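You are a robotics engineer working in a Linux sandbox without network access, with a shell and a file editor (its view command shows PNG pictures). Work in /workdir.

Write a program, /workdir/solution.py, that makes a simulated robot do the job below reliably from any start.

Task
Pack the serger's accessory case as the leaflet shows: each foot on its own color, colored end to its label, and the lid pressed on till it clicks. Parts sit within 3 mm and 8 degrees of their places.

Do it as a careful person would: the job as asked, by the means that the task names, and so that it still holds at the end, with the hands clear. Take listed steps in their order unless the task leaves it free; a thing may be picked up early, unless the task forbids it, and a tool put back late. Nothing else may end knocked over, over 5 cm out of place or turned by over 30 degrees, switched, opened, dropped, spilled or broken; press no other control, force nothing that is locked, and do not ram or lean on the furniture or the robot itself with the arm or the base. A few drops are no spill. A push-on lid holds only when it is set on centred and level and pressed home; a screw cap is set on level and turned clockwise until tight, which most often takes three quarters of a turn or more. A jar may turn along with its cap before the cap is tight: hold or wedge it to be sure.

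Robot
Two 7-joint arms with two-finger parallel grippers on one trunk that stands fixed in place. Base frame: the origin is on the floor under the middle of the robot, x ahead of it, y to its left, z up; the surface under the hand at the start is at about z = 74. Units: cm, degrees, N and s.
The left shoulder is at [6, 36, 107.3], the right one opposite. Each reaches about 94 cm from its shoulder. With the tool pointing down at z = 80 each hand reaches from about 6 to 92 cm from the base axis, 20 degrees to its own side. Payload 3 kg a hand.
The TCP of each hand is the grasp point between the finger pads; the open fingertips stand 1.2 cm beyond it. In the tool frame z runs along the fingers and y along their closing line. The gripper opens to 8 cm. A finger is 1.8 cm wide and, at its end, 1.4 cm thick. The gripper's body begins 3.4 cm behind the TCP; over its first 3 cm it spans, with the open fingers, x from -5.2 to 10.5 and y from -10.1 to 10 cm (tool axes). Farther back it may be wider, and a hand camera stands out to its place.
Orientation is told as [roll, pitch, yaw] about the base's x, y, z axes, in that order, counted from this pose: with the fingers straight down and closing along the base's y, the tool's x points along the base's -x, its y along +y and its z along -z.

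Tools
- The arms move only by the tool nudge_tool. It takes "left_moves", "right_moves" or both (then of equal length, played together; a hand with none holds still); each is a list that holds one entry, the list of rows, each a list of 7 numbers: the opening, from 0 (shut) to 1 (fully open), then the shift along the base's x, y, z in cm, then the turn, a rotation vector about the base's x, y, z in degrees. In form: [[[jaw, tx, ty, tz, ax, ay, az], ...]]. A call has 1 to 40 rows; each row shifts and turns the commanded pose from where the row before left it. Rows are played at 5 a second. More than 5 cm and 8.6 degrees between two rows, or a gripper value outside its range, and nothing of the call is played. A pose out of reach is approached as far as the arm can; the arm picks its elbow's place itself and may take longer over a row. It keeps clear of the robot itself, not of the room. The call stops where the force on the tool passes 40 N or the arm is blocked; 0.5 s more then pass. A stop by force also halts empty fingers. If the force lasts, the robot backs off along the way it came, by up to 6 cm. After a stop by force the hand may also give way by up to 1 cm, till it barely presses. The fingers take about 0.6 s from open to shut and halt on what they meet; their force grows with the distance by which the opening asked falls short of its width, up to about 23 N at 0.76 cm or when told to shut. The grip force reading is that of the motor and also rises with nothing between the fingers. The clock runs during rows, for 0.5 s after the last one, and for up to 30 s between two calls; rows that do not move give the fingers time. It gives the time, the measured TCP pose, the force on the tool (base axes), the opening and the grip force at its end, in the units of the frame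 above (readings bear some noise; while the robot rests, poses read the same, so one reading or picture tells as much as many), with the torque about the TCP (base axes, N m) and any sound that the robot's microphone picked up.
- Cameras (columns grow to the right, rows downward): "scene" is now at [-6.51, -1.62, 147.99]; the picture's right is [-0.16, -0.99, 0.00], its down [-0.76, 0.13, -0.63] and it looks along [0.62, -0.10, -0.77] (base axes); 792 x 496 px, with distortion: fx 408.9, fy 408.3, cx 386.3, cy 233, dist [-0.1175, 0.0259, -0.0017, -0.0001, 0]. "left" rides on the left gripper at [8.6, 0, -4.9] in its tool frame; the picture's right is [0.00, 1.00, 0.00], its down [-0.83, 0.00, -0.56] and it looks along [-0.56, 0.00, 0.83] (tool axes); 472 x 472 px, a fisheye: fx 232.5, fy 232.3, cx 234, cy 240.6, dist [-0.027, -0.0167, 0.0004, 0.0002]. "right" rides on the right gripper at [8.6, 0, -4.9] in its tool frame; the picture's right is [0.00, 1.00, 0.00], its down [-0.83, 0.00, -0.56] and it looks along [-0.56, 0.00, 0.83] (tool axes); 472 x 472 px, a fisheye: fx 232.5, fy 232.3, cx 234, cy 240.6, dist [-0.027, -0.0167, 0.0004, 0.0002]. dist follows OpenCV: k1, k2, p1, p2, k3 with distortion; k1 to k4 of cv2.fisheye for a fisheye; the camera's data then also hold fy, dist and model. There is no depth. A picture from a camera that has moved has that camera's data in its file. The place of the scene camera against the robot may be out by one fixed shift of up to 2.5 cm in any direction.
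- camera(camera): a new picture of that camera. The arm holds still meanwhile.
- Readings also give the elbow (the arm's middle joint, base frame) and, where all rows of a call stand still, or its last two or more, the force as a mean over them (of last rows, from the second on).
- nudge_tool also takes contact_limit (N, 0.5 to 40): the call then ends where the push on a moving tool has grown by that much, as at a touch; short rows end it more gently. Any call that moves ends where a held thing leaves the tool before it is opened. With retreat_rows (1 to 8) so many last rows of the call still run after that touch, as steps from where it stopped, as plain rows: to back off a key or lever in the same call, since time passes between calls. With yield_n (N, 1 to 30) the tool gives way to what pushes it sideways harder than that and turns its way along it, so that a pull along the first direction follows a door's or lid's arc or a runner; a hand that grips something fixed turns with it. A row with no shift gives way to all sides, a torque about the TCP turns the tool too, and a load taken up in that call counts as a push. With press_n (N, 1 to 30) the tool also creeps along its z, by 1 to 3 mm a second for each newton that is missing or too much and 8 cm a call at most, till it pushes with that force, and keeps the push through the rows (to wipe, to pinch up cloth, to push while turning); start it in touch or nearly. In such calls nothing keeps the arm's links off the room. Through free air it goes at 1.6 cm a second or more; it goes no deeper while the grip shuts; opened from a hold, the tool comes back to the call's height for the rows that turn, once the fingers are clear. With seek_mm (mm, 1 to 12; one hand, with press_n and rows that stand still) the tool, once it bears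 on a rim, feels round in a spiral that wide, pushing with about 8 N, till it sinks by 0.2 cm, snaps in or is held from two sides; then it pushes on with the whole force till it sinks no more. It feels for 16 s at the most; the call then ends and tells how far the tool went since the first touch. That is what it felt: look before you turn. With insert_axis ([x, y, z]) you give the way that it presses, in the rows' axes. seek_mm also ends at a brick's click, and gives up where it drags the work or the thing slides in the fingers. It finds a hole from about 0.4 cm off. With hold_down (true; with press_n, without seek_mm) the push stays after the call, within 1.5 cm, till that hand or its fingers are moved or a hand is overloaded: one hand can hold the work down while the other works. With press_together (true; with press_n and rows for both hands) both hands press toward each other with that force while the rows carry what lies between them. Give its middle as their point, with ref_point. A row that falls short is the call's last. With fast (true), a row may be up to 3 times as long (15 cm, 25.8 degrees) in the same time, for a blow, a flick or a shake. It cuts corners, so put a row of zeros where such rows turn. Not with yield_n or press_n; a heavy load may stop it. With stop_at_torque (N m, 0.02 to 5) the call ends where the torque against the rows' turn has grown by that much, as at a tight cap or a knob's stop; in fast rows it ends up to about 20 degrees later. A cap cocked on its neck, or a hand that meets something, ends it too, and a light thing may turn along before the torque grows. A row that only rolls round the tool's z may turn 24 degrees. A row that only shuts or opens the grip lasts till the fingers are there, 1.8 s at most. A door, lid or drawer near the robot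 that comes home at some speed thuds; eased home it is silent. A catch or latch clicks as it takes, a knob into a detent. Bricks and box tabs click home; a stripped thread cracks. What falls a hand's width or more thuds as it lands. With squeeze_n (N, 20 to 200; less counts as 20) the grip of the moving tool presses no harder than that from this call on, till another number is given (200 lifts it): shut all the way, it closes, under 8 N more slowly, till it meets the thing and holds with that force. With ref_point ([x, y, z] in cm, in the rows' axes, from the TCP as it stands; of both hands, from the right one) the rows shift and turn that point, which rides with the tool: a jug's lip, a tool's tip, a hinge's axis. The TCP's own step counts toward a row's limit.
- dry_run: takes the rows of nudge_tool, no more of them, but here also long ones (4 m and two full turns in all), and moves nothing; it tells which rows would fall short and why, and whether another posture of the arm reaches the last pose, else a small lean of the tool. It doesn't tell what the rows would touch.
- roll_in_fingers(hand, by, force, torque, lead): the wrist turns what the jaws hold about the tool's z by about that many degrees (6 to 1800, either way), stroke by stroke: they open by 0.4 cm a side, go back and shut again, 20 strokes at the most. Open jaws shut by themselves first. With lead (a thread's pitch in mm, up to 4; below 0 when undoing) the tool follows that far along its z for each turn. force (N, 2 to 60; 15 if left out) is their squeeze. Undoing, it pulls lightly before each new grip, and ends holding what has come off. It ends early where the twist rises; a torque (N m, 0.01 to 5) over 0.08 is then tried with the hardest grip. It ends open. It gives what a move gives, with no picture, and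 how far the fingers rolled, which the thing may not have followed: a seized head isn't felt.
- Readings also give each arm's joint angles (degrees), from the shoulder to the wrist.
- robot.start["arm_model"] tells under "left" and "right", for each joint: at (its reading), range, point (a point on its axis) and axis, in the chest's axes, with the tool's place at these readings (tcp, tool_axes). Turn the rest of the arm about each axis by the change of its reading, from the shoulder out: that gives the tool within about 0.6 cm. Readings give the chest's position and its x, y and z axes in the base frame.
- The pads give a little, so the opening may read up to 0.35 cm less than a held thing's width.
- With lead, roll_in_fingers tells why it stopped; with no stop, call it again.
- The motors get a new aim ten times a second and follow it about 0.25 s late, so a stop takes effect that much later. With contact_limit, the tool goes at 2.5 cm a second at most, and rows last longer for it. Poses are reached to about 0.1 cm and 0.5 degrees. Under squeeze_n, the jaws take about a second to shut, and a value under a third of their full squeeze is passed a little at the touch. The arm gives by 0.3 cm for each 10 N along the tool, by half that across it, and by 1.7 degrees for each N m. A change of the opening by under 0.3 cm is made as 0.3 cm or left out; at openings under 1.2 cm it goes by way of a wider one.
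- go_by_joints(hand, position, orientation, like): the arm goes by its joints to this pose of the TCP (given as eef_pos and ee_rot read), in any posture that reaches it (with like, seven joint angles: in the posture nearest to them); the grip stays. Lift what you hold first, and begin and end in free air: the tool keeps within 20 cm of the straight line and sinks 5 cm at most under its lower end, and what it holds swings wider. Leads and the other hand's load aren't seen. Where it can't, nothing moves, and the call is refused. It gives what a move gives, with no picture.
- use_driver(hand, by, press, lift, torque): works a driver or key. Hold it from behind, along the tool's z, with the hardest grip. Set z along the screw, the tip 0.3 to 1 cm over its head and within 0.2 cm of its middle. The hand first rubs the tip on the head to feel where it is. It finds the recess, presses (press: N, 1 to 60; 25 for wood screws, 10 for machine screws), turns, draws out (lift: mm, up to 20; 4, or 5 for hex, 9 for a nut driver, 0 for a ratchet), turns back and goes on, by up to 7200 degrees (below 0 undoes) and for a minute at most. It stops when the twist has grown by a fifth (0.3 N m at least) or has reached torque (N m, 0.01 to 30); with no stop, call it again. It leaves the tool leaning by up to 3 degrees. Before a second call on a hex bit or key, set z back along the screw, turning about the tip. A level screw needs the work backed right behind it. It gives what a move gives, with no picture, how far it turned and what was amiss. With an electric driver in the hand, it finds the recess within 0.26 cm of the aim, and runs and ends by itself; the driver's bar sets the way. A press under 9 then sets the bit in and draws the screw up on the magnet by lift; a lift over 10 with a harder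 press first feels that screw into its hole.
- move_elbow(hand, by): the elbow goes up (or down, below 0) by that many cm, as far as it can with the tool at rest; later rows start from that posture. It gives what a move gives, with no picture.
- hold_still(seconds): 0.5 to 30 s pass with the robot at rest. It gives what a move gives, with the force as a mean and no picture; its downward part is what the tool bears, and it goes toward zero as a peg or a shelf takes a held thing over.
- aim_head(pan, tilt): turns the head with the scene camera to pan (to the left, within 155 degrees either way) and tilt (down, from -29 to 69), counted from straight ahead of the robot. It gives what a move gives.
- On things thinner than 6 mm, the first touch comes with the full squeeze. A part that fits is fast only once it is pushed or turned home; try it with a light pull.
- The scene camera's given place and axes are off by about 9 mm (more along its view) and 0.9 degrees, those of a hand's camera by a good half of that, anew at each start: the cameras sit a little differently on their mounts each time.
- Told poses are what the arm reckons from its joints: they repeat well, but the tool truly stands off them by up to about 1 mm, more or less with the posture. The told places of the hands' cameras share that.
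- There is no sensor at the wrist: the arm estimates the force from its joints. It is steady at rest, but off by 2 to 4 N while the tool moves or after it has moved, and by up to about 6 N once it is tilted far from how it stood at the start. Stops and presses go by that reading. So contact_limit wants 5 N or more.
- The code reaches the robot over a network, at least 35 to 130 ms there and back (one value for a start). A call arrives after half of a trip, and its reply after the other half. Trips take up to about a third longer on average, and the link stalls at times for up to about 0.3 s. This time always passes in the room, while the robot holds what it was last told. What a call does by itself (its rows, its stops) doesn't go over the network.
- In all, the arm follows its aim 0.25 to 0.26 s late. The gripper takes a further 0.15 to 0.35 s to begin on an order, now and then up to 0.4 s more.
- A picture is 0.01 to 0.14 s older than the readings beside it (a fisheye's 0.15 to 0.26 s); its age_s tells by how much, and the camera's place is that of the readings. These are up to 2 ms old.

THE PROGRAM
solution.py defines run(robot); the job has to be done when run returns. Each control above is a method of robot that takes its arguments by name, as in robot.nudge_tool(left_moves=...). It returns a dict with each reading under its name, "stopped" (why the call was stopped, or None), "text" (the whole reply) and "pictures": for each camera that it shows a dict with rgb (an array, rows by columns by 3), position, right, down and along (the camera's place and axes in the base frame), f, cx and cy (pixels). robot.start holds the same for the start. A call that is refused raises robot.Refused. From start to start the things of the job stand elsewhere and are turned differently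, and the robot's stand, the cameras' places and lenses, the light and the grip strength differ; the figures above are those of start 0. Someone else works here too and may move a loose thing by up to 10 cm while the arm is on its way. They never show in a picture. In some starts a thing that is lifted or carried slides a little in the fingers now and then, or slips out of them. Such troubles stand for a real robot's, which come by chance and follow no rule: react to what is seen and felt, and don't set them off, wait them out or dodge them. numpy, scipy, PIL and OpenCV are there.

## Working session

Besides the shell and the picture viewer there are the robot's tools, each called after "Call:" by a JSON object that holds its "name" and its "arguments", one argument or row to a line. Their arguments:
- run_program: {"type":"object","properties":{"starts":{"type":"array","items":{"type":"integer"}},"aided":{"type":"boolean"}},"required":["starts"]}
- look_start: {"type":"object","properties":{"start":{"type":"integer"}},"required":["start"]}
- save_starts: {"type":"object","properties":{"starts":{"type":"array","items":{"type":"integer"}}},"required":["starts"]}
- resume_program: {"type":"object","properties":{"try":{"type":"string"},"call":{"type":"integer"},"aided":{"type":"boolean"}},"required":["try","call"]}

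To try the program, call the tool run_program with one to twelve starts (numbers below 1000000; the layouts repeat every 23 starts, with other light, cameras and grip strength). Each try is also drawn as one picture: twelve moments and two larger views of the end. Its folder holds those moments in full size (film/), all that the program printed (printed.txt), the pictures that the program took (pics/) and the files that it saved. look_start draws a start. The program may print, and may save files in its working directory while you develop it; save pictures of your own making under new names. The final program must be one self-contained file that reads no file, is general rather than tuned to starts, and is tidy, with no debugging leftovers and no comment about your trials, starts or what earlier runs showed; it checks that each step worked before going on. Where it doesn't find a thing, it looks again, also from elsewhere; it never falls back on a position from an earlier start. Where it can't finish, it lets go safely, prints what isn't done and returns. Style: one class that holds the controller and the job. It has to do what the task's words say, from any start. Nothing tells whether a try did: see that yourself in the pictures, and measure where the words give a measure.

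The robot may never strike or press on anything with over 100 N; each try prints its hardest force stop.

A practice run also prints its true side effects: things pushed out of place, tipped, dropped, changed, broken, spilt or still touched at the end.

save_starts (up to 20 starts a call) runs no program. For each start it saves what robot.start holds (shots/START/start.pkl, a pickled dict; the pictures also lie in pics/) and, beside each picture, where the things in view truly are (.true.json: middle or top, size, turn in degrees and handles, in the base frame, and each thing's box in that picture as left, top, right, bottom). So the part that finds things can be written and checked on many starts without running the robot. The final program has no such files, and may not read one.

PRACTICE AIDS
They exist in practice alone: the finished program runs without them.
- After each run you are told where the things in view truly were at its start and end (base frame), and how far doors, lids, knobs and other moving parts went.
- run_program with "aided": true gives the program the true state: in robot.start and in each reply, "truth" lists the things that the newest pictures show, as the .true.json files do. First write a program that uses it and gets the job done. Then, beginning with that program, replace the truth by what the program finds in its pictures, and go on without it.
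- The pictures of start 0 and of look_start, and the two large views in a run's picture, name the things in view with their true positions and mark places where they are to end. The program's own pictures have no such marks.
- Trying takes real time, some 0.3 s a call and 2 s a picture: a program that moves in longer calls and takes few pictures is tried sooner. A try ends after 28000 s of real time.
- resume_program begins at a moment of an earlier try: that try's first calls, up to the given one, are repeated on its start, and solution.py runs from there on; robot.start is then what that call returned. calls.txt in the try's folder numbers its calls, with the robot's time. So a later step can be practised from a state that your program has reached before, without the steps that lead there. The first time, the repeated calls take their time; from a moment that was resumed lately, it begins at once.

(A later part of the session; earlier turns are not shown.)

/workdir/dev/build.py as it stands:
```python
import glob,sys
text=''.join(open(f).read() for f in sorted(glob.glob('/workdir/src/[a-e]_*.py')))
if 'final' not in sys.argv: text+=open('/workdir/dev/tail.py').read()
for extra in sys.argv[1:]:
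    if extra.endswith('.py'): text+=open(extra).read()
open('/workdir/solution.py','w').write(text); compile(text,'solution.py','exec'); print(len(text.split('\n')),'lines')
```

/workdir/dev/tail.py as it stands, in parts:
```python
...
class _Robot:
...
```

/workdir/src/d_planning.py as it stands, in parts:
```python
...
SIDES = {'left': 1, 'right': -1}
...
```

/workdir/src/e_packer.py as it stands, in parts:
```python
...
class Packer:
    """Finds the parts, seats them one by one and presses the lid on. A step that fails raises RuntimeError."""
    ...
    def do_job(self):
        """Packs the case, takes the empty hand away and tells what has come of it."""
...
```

Call:
{"name": "run_program", "arguments": {
  "starts": [1030,81,1033,2117,2077,2056,2059,2042,2026,2052,2070],
  "aided": true
}}

```text
start 1030: the program ran to its end; ended at 983 s after 542 calls; force stops 0; side effects: none; picture: runs/058_start1030/film.png
truly, at the start (base frame, cm): accessory case middle [66.0, 6.0, 75.9], turned -90.0 degrees; blind hem foot middle [94.0, 35.6, 74.7], turned -72.0 degrees; elastic foot middle [56.8, 35.9, 75.6], turned -152.0 degrees; piping foot middle [67.7, 22.7, 75.6], turned 177.0 degrees; beading foot middle [75.5, 33.5, 75.7], turned -132.0 degrees; ruffle foot middle [53.8, 51.0, 74.8], turned 9.0 degrees; cording foot middle [79.4, 22.5, 75.7], turned -67.0 degrees; oil bottle middle [65.6, 46.4, 75.2], turned 41.0 degrees; needle case middle [80.7, 16.0, 75.6], turned -95.0 degrees; thimble middle [80.8, 35.6, 76.0], turned -78.0 degrees; looper brush middle [76.9, -15.3, 75.6], turned 90.0 degrees; needle inserter middle [91.3, 25.9, 74.7], turned 83.0 degrees; accessory case lid middle [65.3, -21.8, 77.7], turned 81.0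 degrees; accessory board middle [71.2, 6.0, 74.4], turned -90.0 degrees
truly, at the end (base frame, cm): accessory case middle [66.0, 6.1, 75.9], turned -90.0 degrees; blind hem foot middle [63.0, 15.5, 77.1], turned -90.0 degrees; elastic foot middle [63.0, 11.8, 77.1], turned -90.0 degrees; piping foot middle [63.0, 7.9, 77.1], turned -90.0 degrees; beading foot middle [63.0, 4.2, 77.2], turned -90.0 degrees; ruffle foot middle [63.1, 0.4, 77.2], turned -90.0 degrees; cording foot middle [63.0, -3.5, 77.2], turned -90.0 degrees; oil bottle middle [67.8, 13.2, 77.2], turned -90.0 degrees; needle case middle [67.9, 4.2, 77.1], turned -90.0 degrees; thimble middle [67.9, -2.4, 77.5], turned -82.0 degrees; looper brush middle [71.3, 11.7, 77.1], turned -89.0 degrees; needle inserter middle [71.4, 0.1, 77.1], turned -90.0 degrees; accessory case lid middle [66.0, 6.1, 78.9], turned 90.0 degrees; teal t-shirt middle [69.7, -47.1, 76.8], its own corners (two of the hem, then the upper outer ends) [[63.4, -45.3, 74.2], [66.3, -54.0, 74.2], [69.3, -56.7, 74.1], [65.3, -38.8, 74.1]], the middle of its top edge [79.7, -49.2, 74.2], 20% lying open
The case is packed and shut.
END time 983 calls 542 pictures 133 cpu 197 mem 435 troubles 2 blind hem foot: it slipped from the fingers; cording foot: it slipped from the fingers

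start 81: the program ran to its end; ended at 869 s after 470 calls; force stops 0; side effects: none; picture: runs/058_start81/film.png
truly, at the start (base frame, cm): accessory case middle [70.3, 3.6, 75.9], turned 88.0 degrees; blind hem foot middle [61.7, 44.2, 74.7], turned -10.0 degrees; elastic foot middle [62.7, 21.4, 75.6], turned 124.0 degrees; piping foot middle [86.0, 38.0, 75.6], turned -13.0 degrees; beading foot middle [58.2, 30.7, 74.8], turned 98.0 degrees; ruffle foot middle [92.9, 35.9, 75.3], turned 46.0 degrees; cording foot middle [71.4, 44.6, 74.8], turned -62.0 degrees; oil bottle middle [73.5, 33.5, 75.7], turned 134.0 degrees; needle case middle [86.6, 10.0, 75.6], turned 27.0 degrees; thimble middle [57.5, 6.7, 75.1], turned -175.0 degrees; looper brush middle [93.1, 22.2, 74.7], turned 82.0 degrees; needle inserter middle [81.9, 31.7, 75.6], turned 87.0 degrees; accessory case lid middle [79.3, -27.9, 77.7], turned 81.0 degrees; accessory board middle [76.2, 1.0, 74.4], turned -90.0 degrees
truly, at the end (base frame, cm): accessory case middle [70.3, 3.6, 75.9], turned 88.0 degrees; blind hem foot middle [73.0, -5.9, 77.1], turned 88.0 degrees; elastic foot middle [73.2, -2.1, 77.1], turned 88.0 degrees; piping foot middle [73.2, 1.7, 77.1], turned 88.0 degrees; beading foot middle [73.4, 5.4, 77.2], turned 88.0 degrees; ruffle foot middle [73.5, 9.2, 77.2], turned 88.0 degrees; cording foot middle [73.6, 13.0, 77.2], turned 88.0 degrees; oil bottle middle [68.3, -3.4, 77.2], turned 88.0 degrees; needle case middle [68.6, 5.6, 77.1], turned -92.0 degrees; thimble middle [68.9, 12.3, 77.5], turned 20.0 degrees; looper brush middle [64.8, -1.9, 77.1], turned 88.0 degrees; needle inserter middle [65.2, 9.8, 77.1], turned 88.0 degrees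; accessory case lid middle [70.3, 3.6, 78.9], turned 88.0 degrees; teal t-shirt middle [74.7, -52.1, 76.8], its own corners (two of the hem, then the upper outer ends) [[68.4, -50.3, 74.2], [71.3, -59.0, 74.2], [74.3, -61.7, 74.1], [70.3, -43.8, 74.1]], the middle of its top edge [84.7, -54.2, 74.2], 20% lying open
The case is packed and shut.
END time 869 calls 470 pictures 118 cpu 190 mem 435 troubles 0

start 1033: the program ran to its end; ended at 948 s after 555 calls; force stops 0; side effects: none; picture: runs/058_start1033/film.png
truly, at the start (base frame, cm): accessory case middle [62.1, -11.5, 75.9], turned -90.0 degrees; blind hem foot middle [65.9, 5.7, 75.6], turned 174.0 degrees; elastic foot middle [50.5, 7.5, 75.2], turned 105.0 degrees; piping foot middle [81.3, 11.5, 75.6], turned 14.0 degrees; beading foot middle [60.3, 17.4, 75.7], turned 144.0 degrees; ruffle foot middle [77.0, 0.5, 75.7], turned -48.0 degrees; cording foot middle [62.3, 27.7, 75.4], turned 1.0 degrees; oil bottle middle [52.6, 20.8, 75.7], turned -123.0 degrees; needle case middle [74.1, -9.5, 75.6], turned -145.0 degrees; thimble middle [78.3, -22.8, 76.0], turned -158.0 degrees; looper brush middle [76.0, -33.6, 75.6], turned -101.0 degrees; needle inserter middle [79.6, 24.7, 75.6], turned -109.0 degrees; accessory case lid middle [58.2, -39.7, 77.7], turned -17.0 degrees; accessory board middle [67.3, -11.5, 74.4], turned -90.0 degrees; teal t-shirt middle [64.7, -67.1, 76.8], its own corners (two of the hem, then the upper outer ends) [[58.4, -65.3, 74.2], [61.3, -74.0, 74.2], [64.3, -76.7, 74.1], [60.3, -58.9, 74.1]], the middle of its top edge [74.7, -69.2, 74.2], 20% lying open
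truly, at the end (base frame, cm): accessory case middle [62.0, -11.5, 75.9], turned -90.0 degrees; blind hem foot middle [59.0, -2.0, 77.1], turned -90.0 degrees; elastic foot middle [59.1, -5.8, 77.1], turned -90.0 degrees; piping foot middle [59.1, -9.7, 77.1], turned -90.0 degrees; beading foot middle [59.1, -13.4, 77.2], turned -90.0 degrees; ruffle foot middle [59.0, -17.1, 77.2], turned -90.0 degrees; cording foot middle [59.1, -20.9, 77.2], turned -90.0 degrees; oil bottle middle [63.9, -4.4, 77.2], turned -90.0 degrees; needle case middle [63.9, -13.3, 77.1], turned -90.0 degrees; thimble middle [63.9, -19.9, 77.5], turned 163.0 degrees; looper brush middle [67.3, -5.7, 77.1], turned -90.0 degrees; needle inserter middle [67.4, -17.5, 77.1], turned -90.0 degrees; accessory case lid middle [62.0, -11.5, 78.9], turned 90.0 degrees; teal t-shirt middle [64.7, -67.1, 76.8], its own corners (two of the hem, then the upper outer ends) [[58.4, -65.3, 74.2], [61.3, -74.0, 74.2], [64.3, -76.7, 74.1], [60.3, -58.9, 74.1]], the middle of its top edge [74.7, -69.2, 74.2], 20% lying open
The case is packed and shut.
END time 948 calls 555 pictures 125 cpu 184 mem 435 troubles 2 cording foot: it slipped from the fingers; looper brush: it does not go into its place

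start 2117: the program ran to its end; ended at 1185 s after 608 calls; force stops 0; side effects: none; picture: runs/058_start2117/film.png
truly, at the start (base frame, cm): accessory case middle [61.2, -10.7, 75.9], turned 101.0 degrees; blind hem foot middle [36.7, 13.2, 74.7], turned -46.0 degrees; elastic foot middle [78.7, 30.5, 75.2], turned -43.0 degrees; piping foot middle [82.6, 8.2, 74.9], turned -154.0 degrees; beading foot middle [62.9, 21.2, 75.7], turned 53.0 degrees; ruffle foot middle [50.1, 6.2, 75.4], turned 56.0 degrees; cording foot middle [56.4, 6.0, 75.7], turned -105.0 degrees; oil bottle middle [65.4, 14.4, 75.7], turned -8.0 degrees; needle case middle [75.5, 1.0, 75.6], turned -95.0 degrees; thimble middle [75.4, 19.1, 76.0], turned 93.0 degrees; looper brush middle [77.9, -10.9, 75.6], turned -95.0 degrees; needle inserter middle [80.0, 19.7, 75.6], turned -67.0 degrees; accessory case lid middle [66.1, -35.5, 77.7], turned 0.0 degrees; accessory board middle [66.0, -9.0, 74.4], turned -90.0 degrees; teal t-shirt middle [64.7, -62.1, 76.8], its own corners (two of the hem, then the upper outer ends) [[58.4, -60.3, 74.2], [61.3, -69.0, 74.2], [64.3, -71.7, 74.1], [60.3, -53.9, 74.1]], the middle of its top edge [74.7, -64.2, 74.2], 20% lying open
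truly, at the end (base frame, cm): accessory case middle [61.3, -10.7, 75.9], turned 101.0 degrees; blind hem foot middle [66.0, -19.5, 77.1], turned 100.0 degrees; elastic foot middle [65.3, -15.7, 77.1], turned 101.0 degrees; piping foot middle [64.5, -12.1, 77.1], turned 101.0 degrees; beading foot middle [63.9, -8.3, 77.2], turned 101.0 degrees; ruffle foot middle [63.2, -4.6, 77.2], turned 101.0 degrees; cording foot middle [62.4, -0.9, 77.2], turned 101.0 degrees; oil bottle middle [60.8, -18.1, 77.2], turned 101.0 degrees; needle case middle [59.2, -9.3, 77.1], turned -79.0 degrees; thimble middle [57.8, -2.8, 77.5], turned -71.0 degrees; looper brush middle [57.1, -17.3, 77.1], turned 101.0 degrees; needle inserter middle [54.9, -5.9, 77.1], turned 101.0 degrees; accessory case lid middle [61.3, -10.7, 78.9], turned 101.0 degrees; teal t-shirt middle [64.7, -62.1, 76.8], its own corners (two of the hem, then the upper outer ends) [[58.4, -60.3, 74.2], [61.3, -69.0, 74.2], [64.3, -71.7, 74.1], [60.3, -53.9, 74.1]], the middle of its top edge [74.7, -64.2, 74.2], 20% lying open
The case is packed and shut.
END time 1185 calls 608 pictures 172 cpu 363 mem 435 troubles 0

start 2077: the program ran to its end; ended at 794 s after 459 calls; force stops 0; side effects: none; picture: runs/058_start2077/film.png
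truly, at the start (base frame, cm): accessory case middle [66.0, -4.0, 75.9], turned -90.0 degrees; blind hem foot middle [81.5, 33.0, 75.6], turned 111.0 degrees; elastic foot middle [55.8, 24.8, 75.5], turned -54.0 degrees; piping foot middle [50.5, -1.5, 74.7], turned 31.0 degrees; beading foot middle [68.8, 34.1, 75.7], turned -2.0 degrees; ruffle foot middle [61.1, 35.3, 75.3], turned 112.0 degrees; cording foot middle [69.7, 26.1, 75.7], turned -41.0 degrees; oil bottle middle [72.9, 18.4, 75.7], turned -105.0 degrees; needle case middle [78.5, 6.1, 75.6], turned 135.0 degrees; thimble middle [44.2, 4.2, 75.1], turned 145.0 degrees; looper brush middle [81.3, -10.1, 75.6], turned -139.0 degrees; needle inserter middle [63.2, 17.3, 75.6], turned -73.0 degrees; accessory case lid middle [71.2, -28.2, 77.7], turned 14.0 degrees
truly, at the end (base frame, cm): accessory case middle [66.0, -4.0, 75.9], turned -90.0 degrees; blind hem foot middle [63.0, 5.5, 77.1], turned -91.0 degrees; elastic foot middle [63.0, 1.7, 77.1], turned -90.0 degrees; piping foot middle [63.0, -2.1, 77.1], turned -90.0 degrees; beading foot middle [63.0, -5.9, 77.2], turned -90.0 degrees; ruffle foot middle [63.0, -9.7, 77.2], turned -90.0 degrees; cording foot middle [63.0, -13.5, 77.2], turned -90.0 degrees; oil bottle middle [67.8, 3.1, 77.2], turned -90.0 degrees; needle case middle [67.8, -5.8, 77.1], turned 90.0 degrees; thimble middle [67.8, -12.5, 77.5], turned -37.0 degrees; looper brush middle [71.4, 1.7, 77.1], turned -90.0 degrees; needle inserter middle [71.4, -9.9, 77.1], turned -90.0 degrees; accessory case lid middle [66.0, -4.0, 78.9], turned 90.0 degrees; teal t-shirt middle [69.7, -57.1, 76.8], its own corners (two of the hem, then the upper outer ends) [[63.4, -55.3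, 74.2], [66.3, -64.0, 74.2], [69.3, -66.7, 74.1], [65.3, -48.8, 74.1]], the middle of its top edge [79.7, -59.2, 74.2], 20% lying open
The case is packed and shut.
END time 794 calls 459 pictures 114 cpu 156 mem 435 troubles 0

start 2056: the program ran to its end; ended at 1348 s after 720 calls; force stops 0; side effects: none; picture: runs/058_start2056/film.png
truly, at the start (base frame, cm): accessory case middle [61.0, -4.0, 75.9], turned -90.0 degrees; blind hem foot middle [56.6, 17.6, 75.6], turned -152.0 degrees; elastic foot middle [53.0, 40.3, 74.7], turned -156.0 degrees; piping foot middle [62.1, 29.0, 75.6], turned 55.0 degrees; beading foot middle [77.1, 29.8, 75.7], turned 84.0 degrees; ruffle foot middle [37.8, 25.9, 74.8], turned 61.0 degrees; cording foot middle [90.7, 15.3, 74.8], turned -119.0 degrees; oil bottle middle [71.9, 15.5, 75.7], turned -12.0 degrees; needle case middle [71.6, -3.9, 75.6], turned 97.0 degrees; thimble middle [83.4, 16.0, 74.8], turned -88.0 degrees; looper brush middle [46.8, 6.3, 74.7], turned 51.0 degrees; needle inserter middle [79.3, -9.9, 75.6], turned -147.0 degrees; accessory case lid middle [66.2, -30.5, 77.7], turned 0.0 degrees; accessory board middle [66.2, -4.0, 74.4], turned -90.0 degrees; teal t-shirt middle [64.7, -57.1, 76.8], its own corners (two of the hem, then the upper outer ends) [[58.4, -55.3, 74.2], [61.3, -64.0, 74.2], [64.3, -66.7, 74.1], [60.3, -48.9, 74.1]], the middle of its top edge [74.7, -59.2, 74.2], 20% lying open; accessory case leaflet middle [94.6, -11.0, 87.3], turned -90.0 degrees
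truly, at the end (base frame, cm): accessory case middle [61.0, -4.0, 75.9], turned -90.0 degrees; blind hem foot middle [57.9, 5.4, 77.1], turned -89.0 degrees; elastic foot middle [57.9, 1.7, 77.1], turned -90.0 degrees; piping foot middle [58.0, -2.2, 77.1], turned -90.0 degrees; beading foot middle [58.0, -5.9, 77.2], turned -90.0 degrees; ruffle foot middle [58.0, -9.7, 77.2], turned -89.0 degrees; cording foot middle [58.1, -13.5, 77.2], turned -90.0 degrees; oil bottle middle [62.7, 3.2, 77.2], turned -90.0 degrees; needle case middle [62.8, -5.8, 77.1], turned 90.0 degrees; thimble middle [62.9, -12.5, 77.5], turned 97.0 degrees; looper brush middle [66.3, 1.7, 77.1], turned -90.0 degrees; needle inserter middle [66.4, -10.0, 77.1], turned -90.0 degrees; accessory case lid middle [61.0, -4.0, 78.9], turned 90.0 degrees; teal t-shirt middle [64.7, -57.1, 76.8], its own corners (two of the hem, then the upper outer ends) [[58.4, -55.3, 74.2], [61.3, -64.0, 74.2], [64.3, -66.7, 74.1], [60.3, -48.9, 74.1]], the middle of its top edge [74.7, -59.2, 74.2], 20% lying open
The case is packed and shut.
END time 1348 calls 720 pictures 182 cpu 339 mem 435 troubles 6 elastic foot: it slipped from the fingers; elastic foot: it does not go into its place; ruffle foot: it slipped from the fingers; beading foot: it slipped from the fingers; needle inserter: it slipped from the fingers; looper brush: it does not go into its place

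start 2059: the program ran to its end; ended at 978 s after 522 calls; force stops 0; side effects: none; picture: runs/058_start2059/film.png
truly, at the start (base frame, cm): accessory case middle [70.3, 3.6, 75.9], turned 88.0 degrees; blind hem foot middle [61.7, 44.2, 74.7], turned -10.0 degrees; elastic foot middle [62.7, 21.4, 75.6], turned 124.0 degrees; piping foot middle [86.0, 38.0, 75.6], turned -13.0 degrees; beading foot middle [58.2, 30.7, 74.8], turned 98.0 degrees; ruffle foot middle [92.9, 35.9, 75.3], turned 46.0 degrees; cording foot middle [71.4, 44.6, 74.8], turned -62.0 degrees; oil bottle middle [73.5, 33.5, 75.7], turned 134.0 degrees; needle case middle [86.6, 10.0, 75.6], turned 27.0 degrees; thimble middle [57.5, 6.7, 75.1], turned -175.0 degrees; looper brush middle [93.1, 22.2, 74.7], turned 82.0 degrees; needle inserter middle [81.9, 31.7, 75.6], turned 87.0 degrees; accessory case lid middle [79.3, -27.9, 77.7], turned 81.0 degrees; accessory board middle [76.2, 1.0, 74.4], turned -90.0 degrees
truly, at the end (base frame, cm): accessory case middle [70.3, 3.7, 75.9], turned 88.0 degrees; blind hem foot middle [73.0, -5.9, 77.1], turned 88.0 degrees; elastic foot middle [73.2, -2.2, 77.1], turned 88.0 degrees; piping foot middle [73.3, 1.7, 77.1], turned 88.0 degrees; beading foot middle [73.4, 5.4, 77.2], turned 88.0 degrees; ruffle foot middle [73.6, 9.3, 77.2], turned 88.0 degrees; cording foot middle [73.6, 13.0, 77.2], turned 88.0 degrees; oil bottle middle [68.3, -3.4, 77.2], turned 87.0 degrees; needle case middle [68.6, 5.5, 77.1], turned -92.0 degrees; thimble middle [68.9, 12.2, 77.5], turned 14.0 degrees; looper brush middle [64.8, -1.8, 77.1], turned 88.0 degrees; needle inserter middle [65.3, 9.9, 77.1], turned 88.0 degrees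; accessory case lid middle [70.3, 3.7, 78.9], turned 88.0 degrees; teal t-shirt middle [74.7, -52.1, 76.8], its own corners (two of the hem, then the upper outer ends) [[68.4, -50.3, 74.2], [71.3, -59.0, 74.2], [74.3, -61.7, 74.1], [70.3, -43.8, 74.1]], the middle of its top edge [84.7, -54.2, 74.2], 20% lying open
The case is packed and shut.
END time 978 calls 522 pictures 131 cpu 217 mem 435 troubles 2 ruffle foot: it does not sit in the fingers as it should; beading foot: it does not sit in the fingers as it should

start 2042: the program ran to its end; ended at 1027 s after 548 calls; force stops 1, the hardest at 40 N; side effects: none; picture: runs/058_start2042/film.png
truly, at the start (base frame, cm): accessory case middle [66.0, 6.0, 75.9], turned -90.0 degrees; blind hem foot middle [94.0, 35.6, 74.7], turned -72.0 degrees; elastic foot middle [56.8, 35.9, 75.6], turned -152.0 degrees; piping foot middle [67.7, 22.7, 75.6], turned 177.0 degrees; beading foot middle [75.5, 33.5, 75.7], turned -132.0 degrees; ruffle foot middle [53.8, 51.0, 74.8], turned 9.0 degrees; cording foot middle [79.4, 22.5, 75.7], turned -67.0 degrees; oil bottle middle [65.6, 46.4, 75.2], turned 41.0 degrees; needle case middle [80.7, 16.0, 75.6], turned -95.0 degrees; thimble middle [80.8, 35.6, 76.0], turned -78.0 degrees; looper brush middle [76.9, -15.3, 75.6], turned 90.0 degrees; needle inserter middle [91.3, 25.9, 74.7], turned 83.0 degrees; accessory case lid middle [65.3, -21.8, 77.7], turned 81.0 degrees; accessory board middle [71.2, 6.0, 74.4], turned -90.0 degrees
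truly, at the end (base frame, cm): accessory case middle [66.0, 6.0, 75.9], turned -90.0 degrees; blind hem foot middle [63.0, 15.5, 77.1], turned -90.0 degrees; elastic foot middle [63.0, 11.7, 77.1], turned -90.0 degrees; piping foot middle [63.0, 7.9, 77.1], turned -90.0 degrees; beading foot middle [63.0, 4.2, 77.2], turned -90.0 degrees; ruffle foot middle [63.0, 0.3, 77.2], turned -90.0 degrees; cording foot middle [63.0, -3.5, 77.2], turned -90.0 degrees; oil bottle middle [67.9, 13.1, 77.2], turned -90.0 degrees; needle case middle [67.9, 4.2, 77.1], turned -90.0 degrees; thimble middle [67.9, -2.5, 77.5], turned -51.0 degrees; looper brush middle [71.4, 11.7, 77.1], turned -90.0 degrees; needle inserter middle [71.3, 0.0, 77.1], turned -90.0 degrees; accessory case lid middle [66.0, 6.0, 78.9], turned 90.0 degrees; teal t-shirt middle [69.7, -47.1, 76.8], its own corners (two of the hem, then the upper outer ends) [[63.4, -45.3, 74.2], [66.3, -54.0, 74.2], [69.3, -56.7, 74.1], [65.3, -38.8, 74.1]], the middle of its top edge [79.7, -49.2, 74.2], 20% lying open
The case is packed and shut.
END time 1027 calls 548 pictures 135 cpu 197 mem 435 troubles 2 elastic foot: it slipped from the fingers; ruffle foot: it slipped from the fingers

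start 2026: the program ran to its end; ended at 900 s after 487 calls; force stops 0; side effects: none; picture: runs/058_start2026/film.png
truly, at the start (base frame, cm): accessory case middle [60.9, 5.1, 75.9], turned -91.0 degrees; blind hem foot middle [52.1, 33.1, 75.6], turned 88.0 degrees; elastic foot middle [66.4, 51.4, 74.7], turned 131.0 degrees; piping foot middle [73.9, 35.2, 75.6], turned 120.0 degrees; beading foot middle [52.7, 39.8, 75.7], turned -12.0 degrees; ruffle foot middle [61.3, 37.1, 75.7], turned 68.0 degrees; cording foot middle [48.3, 49.6, 74.8], turned -73.0 degrees; oil bottle middle [31.6, 27.1, 74.8], turned -160.0 degrees; needle case middle [75.8, 11.1, 75.6], turned -33.0 degrees; thimble middle [61.5, 32.9, 76.0], turned 89.0 degrees; looper brush middle [80.6, -5.3, 75.6], turned -86.0 degrees; needle inserter middle [82.0, 30.2, 75.5], turned -77.0 degrees; accessory case lid middle [60.5, -22.0, 77.7], turned -35.0 degrees; accessory board middle [66.1, 5.0, 74.4], turned -91.0 degrees
truly, at the end (base frame, cm): accessory case middle [60.8, 5.2, 75.9], turned -91.0 degrees; blind hem foot middle [58.0, 14.7, 77.1], turned -90.0 degrees; elastic foot middle [57.8, 10.9, 77.1], turned -91.0 degrees; piping foot middle [57.9, 7.1, 77.1], turned -91.0 degrees; beading foot middle [57.7, 3.3, 77.2], turned -91.0 degrees; ruffle foot middle [57.8, -0.5, 77.2], turned -91.0 degrees; cording foot middle [57.6, -4.3, 77.2], turned -90.0 degrees; oil bottle middle [62.7, 12.3, 77.2], turned -91.0 degrees; needle case middle [62.6, 3.3, 77.1], turned -91.0 degrees; thimble middle [62.5, -3.4, 77.5], turned 120.0 degrees; looper brush middle [66.2, 10.8, 77.1], turned -91.0 degrees; needle inserter middle [66.0, -0.8, 77.1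], turned -91.0 degrees; accessory case lid middle [60.8, 5.2, 78.9], turned -91.0 degrees; teal t-shirt middle [64.7, -47.1, 76.8], its own corners (two of the hem, then the upper outer ends) [[58.4, -45.3, 74.2], [61.3, -54.0, 74.2], [64.3, -56.7, 74.1], [60.3, -38.9, 74.1]], the middle of its top edge [74.7, -49.2, 74.2], 20% lying open
The case is packed and shut.
END time 900 calls 487 pictures 131 cpu 200 mem 435 troubles 0

start 2052: the program ran to its end; ended at 843 s after 477 calls; force stops 0; side effects: none; picture: runs/058_start2052/film.png
truly, at the start (base frame, cm): accessory case middle [62.7, -8.1, 75.9], turned -95.0 degrees; blind hem foot middle [56.6, 34.5, 75.4], turned -147.0 degrees; elastic foot middle [44.6, 22.8, 74.7], turned -82.0 degrees; piping foot middle [57.3, 8.7, 75.6], turned -142.0 degrees; beading foot middle [63.6, 30.5, 75.7], turned 39.0 degrees; ruffle foot middle [81.3, 31.6, 75.4], turned 36.0 degrees; cording foot middle [81.7, 23.5, 75.4], turned 90.0 degrees; oil bottle middle [52.9, 23.3, 75.7], turned -179.0 degrees; needle case middle [75.3, 6.1, 75.6], turned -94.0 degrees; thimble middle [78.9, 6.7, 76.0], turned 81.0 degrees; looper brush middle [69.8, 12.1, 75.6], turned -179.0 degrees; needle inserter middle [71.8, 35.6, 75.3], turned 108.0 degrees; accessory case lid middle [67.8, -32.4, 77.7], turned 179.0 degrees; accessory board middle [65.9, -4.0, 74.4], turned -89.0 degrees; teal t-shirt middle [64.7, -57.1, 76.8], its own corners (two of the hem, then the upper outer ends) [[58.4, -55.3, 74.2], [61.3, -64.0, 74.2], [64.3, -66.7, 74.1], [60.3, -48.8, 74.1]], the middle of its top edge [74.7, -59.2, 74.2], 20% lying open
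truly, at the end (base frame, cm): accessory case middle [62.6, -8.0, 75.9], turned -95.0 degrees; blind hem foot middle [60.4, 1.6, 77.1], turned -95.0 degrees; elastic foot middle [60.2, -2.2, 77.1], turned -95.0 degrees; piping foot middle [59.9, -5.8, 77.1], turned -95.0 degrees; beading foot middle [59.4, -9.6, 77.2], turned -95.0 degrees; ruffle foot middle [59.2, -13.5, 77.2], turned -95.0 degrees; cording foot middle [58.8, -17.2, 77.2], turned -95.0 degrees; oil bottle middle [65.0, -1.0, 77.2], turned -94.0 degrees; needle case middle [64.2, -10.0, 77.1], turned -95.0 degrees; thimble middle [63.7, -16.7, 77.5], turned 111.0 degrees; looper brush middle [68.4, -2.7, 77.1], turned -95.0 degrees; needle inserter middle [67.5, -14.5, 77.1], turned -95.0 degrees; accessory case lid middle [62.6, -8.0, 78.9], turned -95.0 degrees; teal t-shirt middle [64.7, -57.1, 76.8], its own corners (two of the hem, then the upper outer ends) [[58.4, -55.3, 74.2], [61.3, -64.0, 74.2], [64.3, -66.7, 74.1], [60.3, -48.8, 74.1]], the middle of its top edge [74.7, -59.2, 74.2], 20% lying open
The case is packed and shut.
END time 843 calls 477 pictures 120 cpu 164 mem 435 troubles 0

start 2070: the program ran to its end; ended at 854 s after 467 calls; force stops 0; side effects: none; picture: runs/058_start2070/film.png
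truly, at the start (base frame, cm): accessory case middle [61.0, -9.0, 75.9], turned -90.0 degrees; blind hem foot middle [68.0, 16.9, 75.6], turned 135.0 degrees; elastic foot middle [54.8, 27.1, 75.6], turned 8.0 degrees; piping foot middle [40.3, 22.6, 74.7], turned -130.0 degrees; beading foot middle [56.5, 36.0, 74.8], turned 85.0 degrees; ruffle foot middle [61.7, 23.9, 75.7], turned 161.0 degrees; cording foot middle [54.5, 20.3, 75.7], turned -150.0 degrees; oil bottle middle [45.8, -10.5, 74.8], turned 45.0 degrees; needle case middle [71.9, -4.5, 75.6], turned -79.0 degrees; thimble middle [79.9, 8.9, 76.0], turned 12.0 degrees; looper brush middle [76.2, -13.0, 75.6], turned -86.0 degrees; needle inserter middle [83.1, 18.0, 75.2], turned 126.0 degrees; accessory case lid middle [59.0, -34.3, 77.7], turned 161.0 degrees; accessory board middle [66.2, -9.0, 74.4], turned -90.0 degrees; accessory case leaflet middle [93.4, -10.1, 87.3], turned -92.0 degrees
truly, at the end (base frame, cm): accessory case middle [61.0, -9.0, 75.9], turned -90.0 degrees; blind hem foot middle [58.0, 0.5, 77.1], turned -90.0 degrees; elastic foot middle [58.0, -3.3, 77.1], turned -90.0 degrees; piping foot middle [57.9, -7.1, 77.1], turned -90.0 degrees; beading foot middle [58.0, -10.9, 77.2], turned -90.0 degrees; ruffle foot middle [57.9, -14.7, 77.2], turned -90.0 degrees; cording foot middle [57.9, -18.5, 77.2], turned -90.0 degrees; oil bottle middle [62.7, -1.9, 77.2], turned -90.0 degrees; needle case middle [62.8, -10.9, 77.1], turned -90.0 degrees; thimble middle [62.7, -17.5, 77.5], turned 35.0 degrees; looper brush middle [66.3, -3.2, 77.1], turned -90.0 degrees; needle inserter middle [66.3, -14.9, 77.1], turned -90.0 degrees; accessory case lid middle [61.0, -9.0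, 78.9], turned 90.0 degrees; teal t-shirt middle [64.7, -62.1, 76.8], its own corners (two of the hem, then the upper outer ends) [[58.4, -60.3, 74.2], [61.3, -69.0, 74.2], [64.3, -71.7, 74.1], [60.3, -53.9, 74.1]], the middle of its top edge [74.7, -64.2, 74.2], 20% lying open
The case is packed and shut.
END time 854 calls 467 pictures 124 cpu 188 mem 435 troubles 1 needle inserter: its place is not to be made out
```

```bash
cd /workdir; for r in runs/058_start*; do echo "$r rake: $(grep -c ' rake' $r/trace.txt) noplan: $(grep -c 'NO PLAN' $r/trace.txt) notthere: $(grep -c 'NOT THERE' $r/trace.txt)"; done; grep -n "MOVED\|NOT THERE\|TROUBLE\|SLIDE" runs/058_start1030/trace.txt runs/058_start81/trace.txt | cut -c1-200; grep -n "calibrate_camera" runs/058_start1033/trace.txt | cut -c1-200; ls -d runs/05[2-9]*
```

```text
runs/058_start1030 rake: 0 noplan: 0 notthere: 0
runs/058_start1033 rake: 0 noplan: 0 notthere: 0
runs/058_start2026 rake: 0 noplan: 0 notthere: 1
runs/058_start2042 rake: 0 noplan: 0 notthere: 1
runs/058_start2052 rake: 0 noplan: 0 notthere: 1
runs/058_start2056 rake: 0 noplan: 0 notthere: 1
runs/058_start2059 rake: 0 noplan: 0 notthere: 1
runs/058_start2070 rake: 0 noplan: 0 notthere: 1
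runs/058_start2077 rake: 0 noplan: 0 notthere: 0
runs/058_start2117 rake: 0 noplan: 0 notthere: 3
runs/058_start81 rake: 0 noplan: 0 notthere: 0
runs/058_start1030/trace.txt:71: 163   318s l TROUBLE in glide: it slipped from the fingers
runs/058_start1030/trace.txt:106: 227   426s l TROUBLE in travel: it slipped from the fingers
runs/058_start81/trace.txt:179: 375   656s l choose_plan SLIDE at [0.19 0.2  2.71] by [1.41 9.9 ] pitch 45 str 71.3 (12.4s)
runs/058_start81/trace.txt:181: 380   679s l choose_plan SLIDE at [0.19 0.2  2.71] by [1.4 9.9] pitch 45 str 71.3 (11.9s)
runs/058_start81/trace.txt:183: 383   696s l choose_plan SLIDE at [0.19 0.2  2.71] by [1.4 9.9] pitch 45 str 71.3 (11.9s)
3:  22    42s r calibrate_camera [ 0.32  0.11 -0.93 -0.51 -0.03 -0.4 ] tint [ 0.37 -0.38] err [-0.1   0.13  0.  ] dyaw 0.1 tilt 0.0/0 (3.0s)
5:  38    72s l calibrate_camera [-0.04 -0.17  0.06 -0.2  -0.03  0.22] tint [ 0.03 -0.15] err [-0.1  -0.01  0.  ] dyaw -0.3 tilt 0.0/0 (3.1s)
runs/058_start1030
runs/058_start1033
runs/058_start2026
runs/058_start2042
runs/058_start2052
runs/058_start2056
runs/058_start2059
runs/058_start2070
runs/058_start2077
runs/058_start2117
runs/058_start81
```

```bash
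cd /workdir; grep -n -B4 -A4 " ! .*force\| ! .*40" runs/058_start2042/trace.txt | cut -c1-210 | head -50; echo; grep -n "survey\|hunt\|NOT THERE\|None" runs/058_start2117/trace.txt | cut -c1-200 | head -30
```

```text
36-  94   197s l sight elastic foot at [56.7 35.9 75. ] err [-0.09  0.05  0.13] dyaw 1.2 tilt 9.3/0 (1.2s)
37-  95   197s l choose_plan RELOC ax0 skew 0 pitch 5 roll -1 open 6.8/4.4 str 44.6 tw 73 -> [64. 36.] pitch -4 tw 118 (0.9s)
38-  97   202s l sight elastic foot at [56.7 36.  75. ] err [-0.1   0.05  0.09] dyaw 1.3 tilt 8.0/0 (1.7s)
39-  98   202s l choose_plan RELOC ax0 skew 0 pitch 6 roll -0 open 6.8/4.4 str 44.8 tw 73 -> [64. 36.] pitch -2 tw 118 (0.9s)
40:      ! 101 stopped in row 1 (left hand): the force on the tool passed its limit at 40 N (the rea None []
41-      shut 4.13
42- 102   212s l TROUBLE in glide: it slipped from the fingers
43--- elastic foot failures 1
44- 105   215s l find_case_again  (3.3s)

1:      joints left [  2. -30.  -8. 156.  -5.  54.  -2.] -> [ -3. -30.  -3. 156.  -2.  53.  -5.] [-0.05 -0.03  0.  ] [0.2, -0.1, -0.3] None
4:      joints right [-27. -26.   1. 154.   1.  53. -26.] -> [ -7. -28. -18. 154. -10.  54. -17.] [-0.01  0.    0.01] [0.2, -0.1, 0.1] None
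6:      joints left [-21. -30.  15. 156.   9.  54. -14.] -> [ -5. -29.  -2. 156.  -1.  53.  -6.] [-0.01  0.    0.  ] [0.0, 0.0, 0.0] None
20:  62   107s r survey mat [65.98 -9.01 73.98] leaflet [ 94.22 -18.67  73.9 ] true [93.9, -18.5, 87.3] (53.6s)
23:      joints right [ -7. -28. -18. 154. -10.  53. -17.] -> [ -7. -28. -18. 154. -10.  53. -17.] [ 0.02  0.04 -0.03] [-0.1, -0.2, 0.1] None
37:  88   176s l survey mat [65.97 -9.01 73.97] leaflet [ 94.23 -18.65  73.89] true [93.9, -18.5, 87.3] (52.6s)
38:  88   176s l hunt  (57.8s)
40:      joints left [ -5. -29.  -1. 156.  -0.  54.  -6.] -> [ -5. -29.  -1. 156.  -0.  54.  -6.] [ 0.03 -0.02 -0.02] [-0.2, 0.1, 0.0] None
43:  99   226s r sight piping foot NOT THERE (1.1s)
44: 103   232s r note piping foot None (0.0s)
47:      joints right [-21. -27.  -4. 154.  -2.  53. -24.] -> [ -7. -28. -19. 154. -11.  54. -17.] [-0.01 -0.01  0.01] [0.1, -0.2, 0.2] None
61: 129   273s l survey mat [65.97 -9.   73.96] leaflet [ 94.17 -18.67  73.88] true [93.9, -18.5, 87.3] (53.0s)
62: 129   273s l hunt  (60.7s)
64:      joints left [ -6. -29.  -0. 156.  -0.  53.  -6.] -> [ -4. -29.  -2. 156.  -1.  53.  -5.] [ 0.01 -0.04  0.  ] [0.1, -0.2, -0.1] None
67: 140   322s r sight piping foot NOT THERE (1.2s)
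68: 144   329s r note piping foot None (0.0s)
71:      joints right [-21. -27.  -4. 154.  -2.  53. -24.] -> [ -8. -28. -18. 154. -10.  54. -17.] [-0.03 -0.03  0.02] [-0.2, 0.1, -0.1] None
85: 170   371s l survey mat [66.   -9.02 73.98] leaflet [ 94.18 -18.77  73.94] true [93.9, -18.5, 87.3] (51.2s)
86: 170   371s l hunt  (59.8s)
89:      joints left [-18. -30.  12. 156.   7.  54. -12.] -> [ -4. -29.  -2. 156.  -1.  54.  -5.] [-0.03  0.01 -0.01] [0.0, 0.2, 0.1] None
91: 181   424s r sight piping foot NOT THERE (1.2s)
93: 185   431s r hunt  (1.4s)
95:      joints right [ -5. -29. -21. 154. -12.  54. -16.] -> [ -6. -28. -19. 154. -11.  54. -16.] [0.02 0.03 0.03] [-0.2, -0.1, 0.0] None
140:      joints left [-11. -30.   4. 156.   3.  53.  -9.] -> [ -4. -30.  -2. 156.  -1.  53.  -6.] [0.   0.04 0.02] [-0.1, -0.2, -0.2] None
191:      joints right [ 14. -34. -38. 153. -24.  57.  -6.] -> [ -7. -28. -18. 154. -11.  54. -17.] [-0.04  0.02 -0.04] [-0.1, -0.1, 0.2] None
268:      joints left [ 12. -31. -19. 156. -12.  54.   3.] -> [ -4. -30.  -3. 156.  -2.  53.  -5.] [-0.03  0.04  0.01] [0.0, -0.1, 0.1] None
316:      joints right [ -9. -28. -16. 154.  -9.  54. -18.] -> [ -9. -28. -16. 154.  -9.  54. -18.] [ 0.02  0.05 -0.03] [0.1, 0.0, 0.2] None
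```

```bash
cd /workdir; cat > dev/x_fresh.py <<'EOF'


def run(robot):
    """Practice only: a fresh Packer from a resumed moment."""
    r = _Robot(robot)
    start = robot.hold_still(seconds=0.5)
    r.start = dict(start, pictures={h: r.camera(camera=h)['pictures'][h] for h in SIDES})
    try:
        p = Packer(r)
        p.hand = 'left'
        p.do_job()
    except Exception:
        _tb.print_exc(file=_sys.stdout)
    print('END time %.0f calls %d troubles %d %s' % (r.t, r.n, len(_TROUBLES), '; '.join(dict.fromkeys(_TROUBLES))[:400]))
EOF
python3 dev/build.py dev/x_fresh.py; sed -n 7,100p runs/058_start2117/trace.txt | grep "piping\|^--" | cut -c1-200
```

```text
1829 lines
  62   107s r note piping foot w 0.5 at [81.7  8.1 74.9] err [-0.07  0.22  0.04] dyaw 157.9 tilt 90.0/90 (0.0s)
  62   107s r note piping foot w 0.0 at [49.4  6.5 76.2] err [-27.04 -18.89   0.68] dyaw 32.2 tilt 153.2/90 (0.0s)
-- piping foot failures 0
  88   176s l note piping foot w 0.2 at [81.6  8.1 74.9] err [-0.06  0.33  0.04] dyaw 156.6 tilt 90.0/90 (0.0s)
  88   176s l note piping foot w 0.1 at [49.5  6.5 76.3] err [-27.38 -18.18   0.75] dyaw 33.7 tilt 150.5/90 (0.0s)
-- piping foot failures 0
  94   218s r check_seat piping foot False err [21.53 16.46  2.2 ] dyaw -105.3 tilt 0.0/90 distinct False off [-0.   0.6  0.6 52.7 -1.8 -1.5] (0.2s)
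  99   226s r sight piping foot NOT THERE (1.1s)
 103   232s r note piping foot None (0.0s)
 103   232s r note piping foot w -0.7 at [ 27.7 -11.2  75.5] err [-53.87 -22.13  -0.14] dyaw 61.2 tilt 180.0/90 (0.0s)
 129   273s l note piping foot w -0.1 at [81.5  8.1 74.9] err [-0.01  0.36  0.04] dyaw 157.1 tilt 90.0/90 (0.0s)
 129   273s l note piping foot w 0.1 at [49.5  6.5 76.3] err [-27.61 -17.73   0.77] dyaw 34.5 tilt 150.0/90 (0.0s)
-- piping foot failures 1
 135   315s r check_seat piping foot False err [21.55 16.49  2.2 ] dyaw -105.3 tilt 0.0/90 distinct False off [-0.   0.6  0.6 52.3 -1.7 -1.6] (0.2s)
 140   322s r sight piping foot NOT THERE (1.2s)
 144   329s r note piping foot None (0.0s)
 144   329s r note piping foot w -0.5 at [ 28.6 -11.9  75.5] err [-53.1  -22.33  -0.15] dyaw 61.6 tilt 180.0/90 (0.0s)
 170   371s l note piping foot w -0.1 at [83.7  8.  74. ] err [-0.26 -1.11 -0.19] dyaw 159.0 tilt 0.0/90 (0.0s)
 170   371s l note piping foot w -0.0 at [49.4  6.5 76.2] err [-26.55 -19.61   0.63] dyaw 30.7 tilt 155.1/90 (0.0s)
-- piping foot failures 2
 174   407s l check_seat piping foot False err [21.67 16.44  2.2 ] dyaw -105.1 tilt 0.0/90 distinct False off [  0.1  -0.6   0.6 -56.1  -0.9   2.5] (0.2s)
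 181   424s r sight piping foot NOT THERE (1.2s)
 185   431s r note piping foot w 1.9 at [83.2  8.  74. ] err [ 0.11 -0.66 -0.2 ] dyaw 129.0 tilt 0.0/90 (0.0s)
-- piping foot failures 3
 192   446s l sight piping foot at [81.7  8.1 74.9] err [-0.02  0.18  0.04] dyaw 160.8 tilt 90.0/90 (1.2s)
 195   453s l sight piping foot at [81.7  8.1 74.9] err [-0.02  0.18  0.04] dyaw 160.9 tilt 90.0/90 (1.8s)
```

Call:
{"name": "resume_program", "arguments": {
  "try": "051_start1030",
  "call": 172,
  "aided": true
}}

```text
start 1030: the program ran to its end; ended at 2202 s after 833 calls; force stops 1, the hardest at 40 N; side effects: none; picture: runs/059_start1030/film.png
truly, at the start (base frame, cm): accessory case middle [66.0, 6.0, 75.9], turned -90.0 degrees; blind hem foot middle [94.0, 35.6, 74.7], turned -72.0 degrees; elastic foot middle [56.8, 35.9, 75.6], turned -152.0 degrees; piping foot middle [67.7, 22.7, 75.6], turned 177.0 degrees; beading foot middle [75.5, 33.5, 75.7], turned -132.0 degrees; ruffle foot middle [53.8, 51.0, 74.8], turned 9.0 degrees; cording foot middle [79.4, 22.5, 75.7], turned -67.0 degrees; oil bottle middle [65.6, 46.4, 75.2], turned 41.0 degrees; needle case middle [80.7, 16.0, 75.6], turned -95.0 degrees; thimble middle [80.8, 35.6, 76.0], turned -78.0 degrees; looper brush middle [76.9, -15.3, 75.6], turned 90.0 degrees; needle inserter middle [91.3, 25.9, 74.7], turned 83.0 degrees; accessory case lid middle [65.3, -21.8, 77.7], turned 81.0 degrees; accessory board middle [71.2, 6.0, 74.4], turned -90.0 degrees
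truly, at the end (base frame, cm): accessory case middle [66.0, 5.9, 75.9], turned -90.0 degrees; blind hem foot middle [62.9, 15.4, 77.1], turned -90.0 degrees; elastic foot middle [63.0, 11.6, 77.1], turned -90.0 degrees; piping foot middle [63.0, 7.9, 77.1], turned -90.0 degrees; beading foot middle [63.1, 4.0, 77.2], turned -90.0 degrees; ruffle foot middle [63.1, 0.3, 77.2], turned -90.0 degrees; cording foot middle [63.1, -3.6, 77.2], turned -90.0 degrees; oil bottle middle [67.8, 13.0, 77.2], turned -90.0 degrees; needle case middle [67.9, 4.1, 77.1], turned -90.0 degrees; thimble middle [67.8, -2.6, 77.5], turned 126.0 degrees; looper brush middle [71.3, 11.6, 77.1], turned -90.0 degrees; needle inserter middle [71.4, 0.0, 77.1], turned -90.0 degrees; accessory case lid middle [66.0, 5.9, 78.9], turned -90.0 degrees; teal t-shirt middle [69.7, -47.1, 76.8], its own corners (two of the hem, then the upper outer ends) [[63.4, -45.3, 74.2], [66.3, -54.0, 74.2], [69.3, -56.7, 74.1], [65.3, -38.8, 74.1]], the middle of its top edge [79.7, -49.2, 74.2], 20% lying open
The case is packed and shut.
END time 2202 calls 832 troubles 15 blind hem foot: there is no way to grip it; oil bottle: it slipped from the fingers; lid: it does not go into its place; lid: it slipped from the fingers
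```

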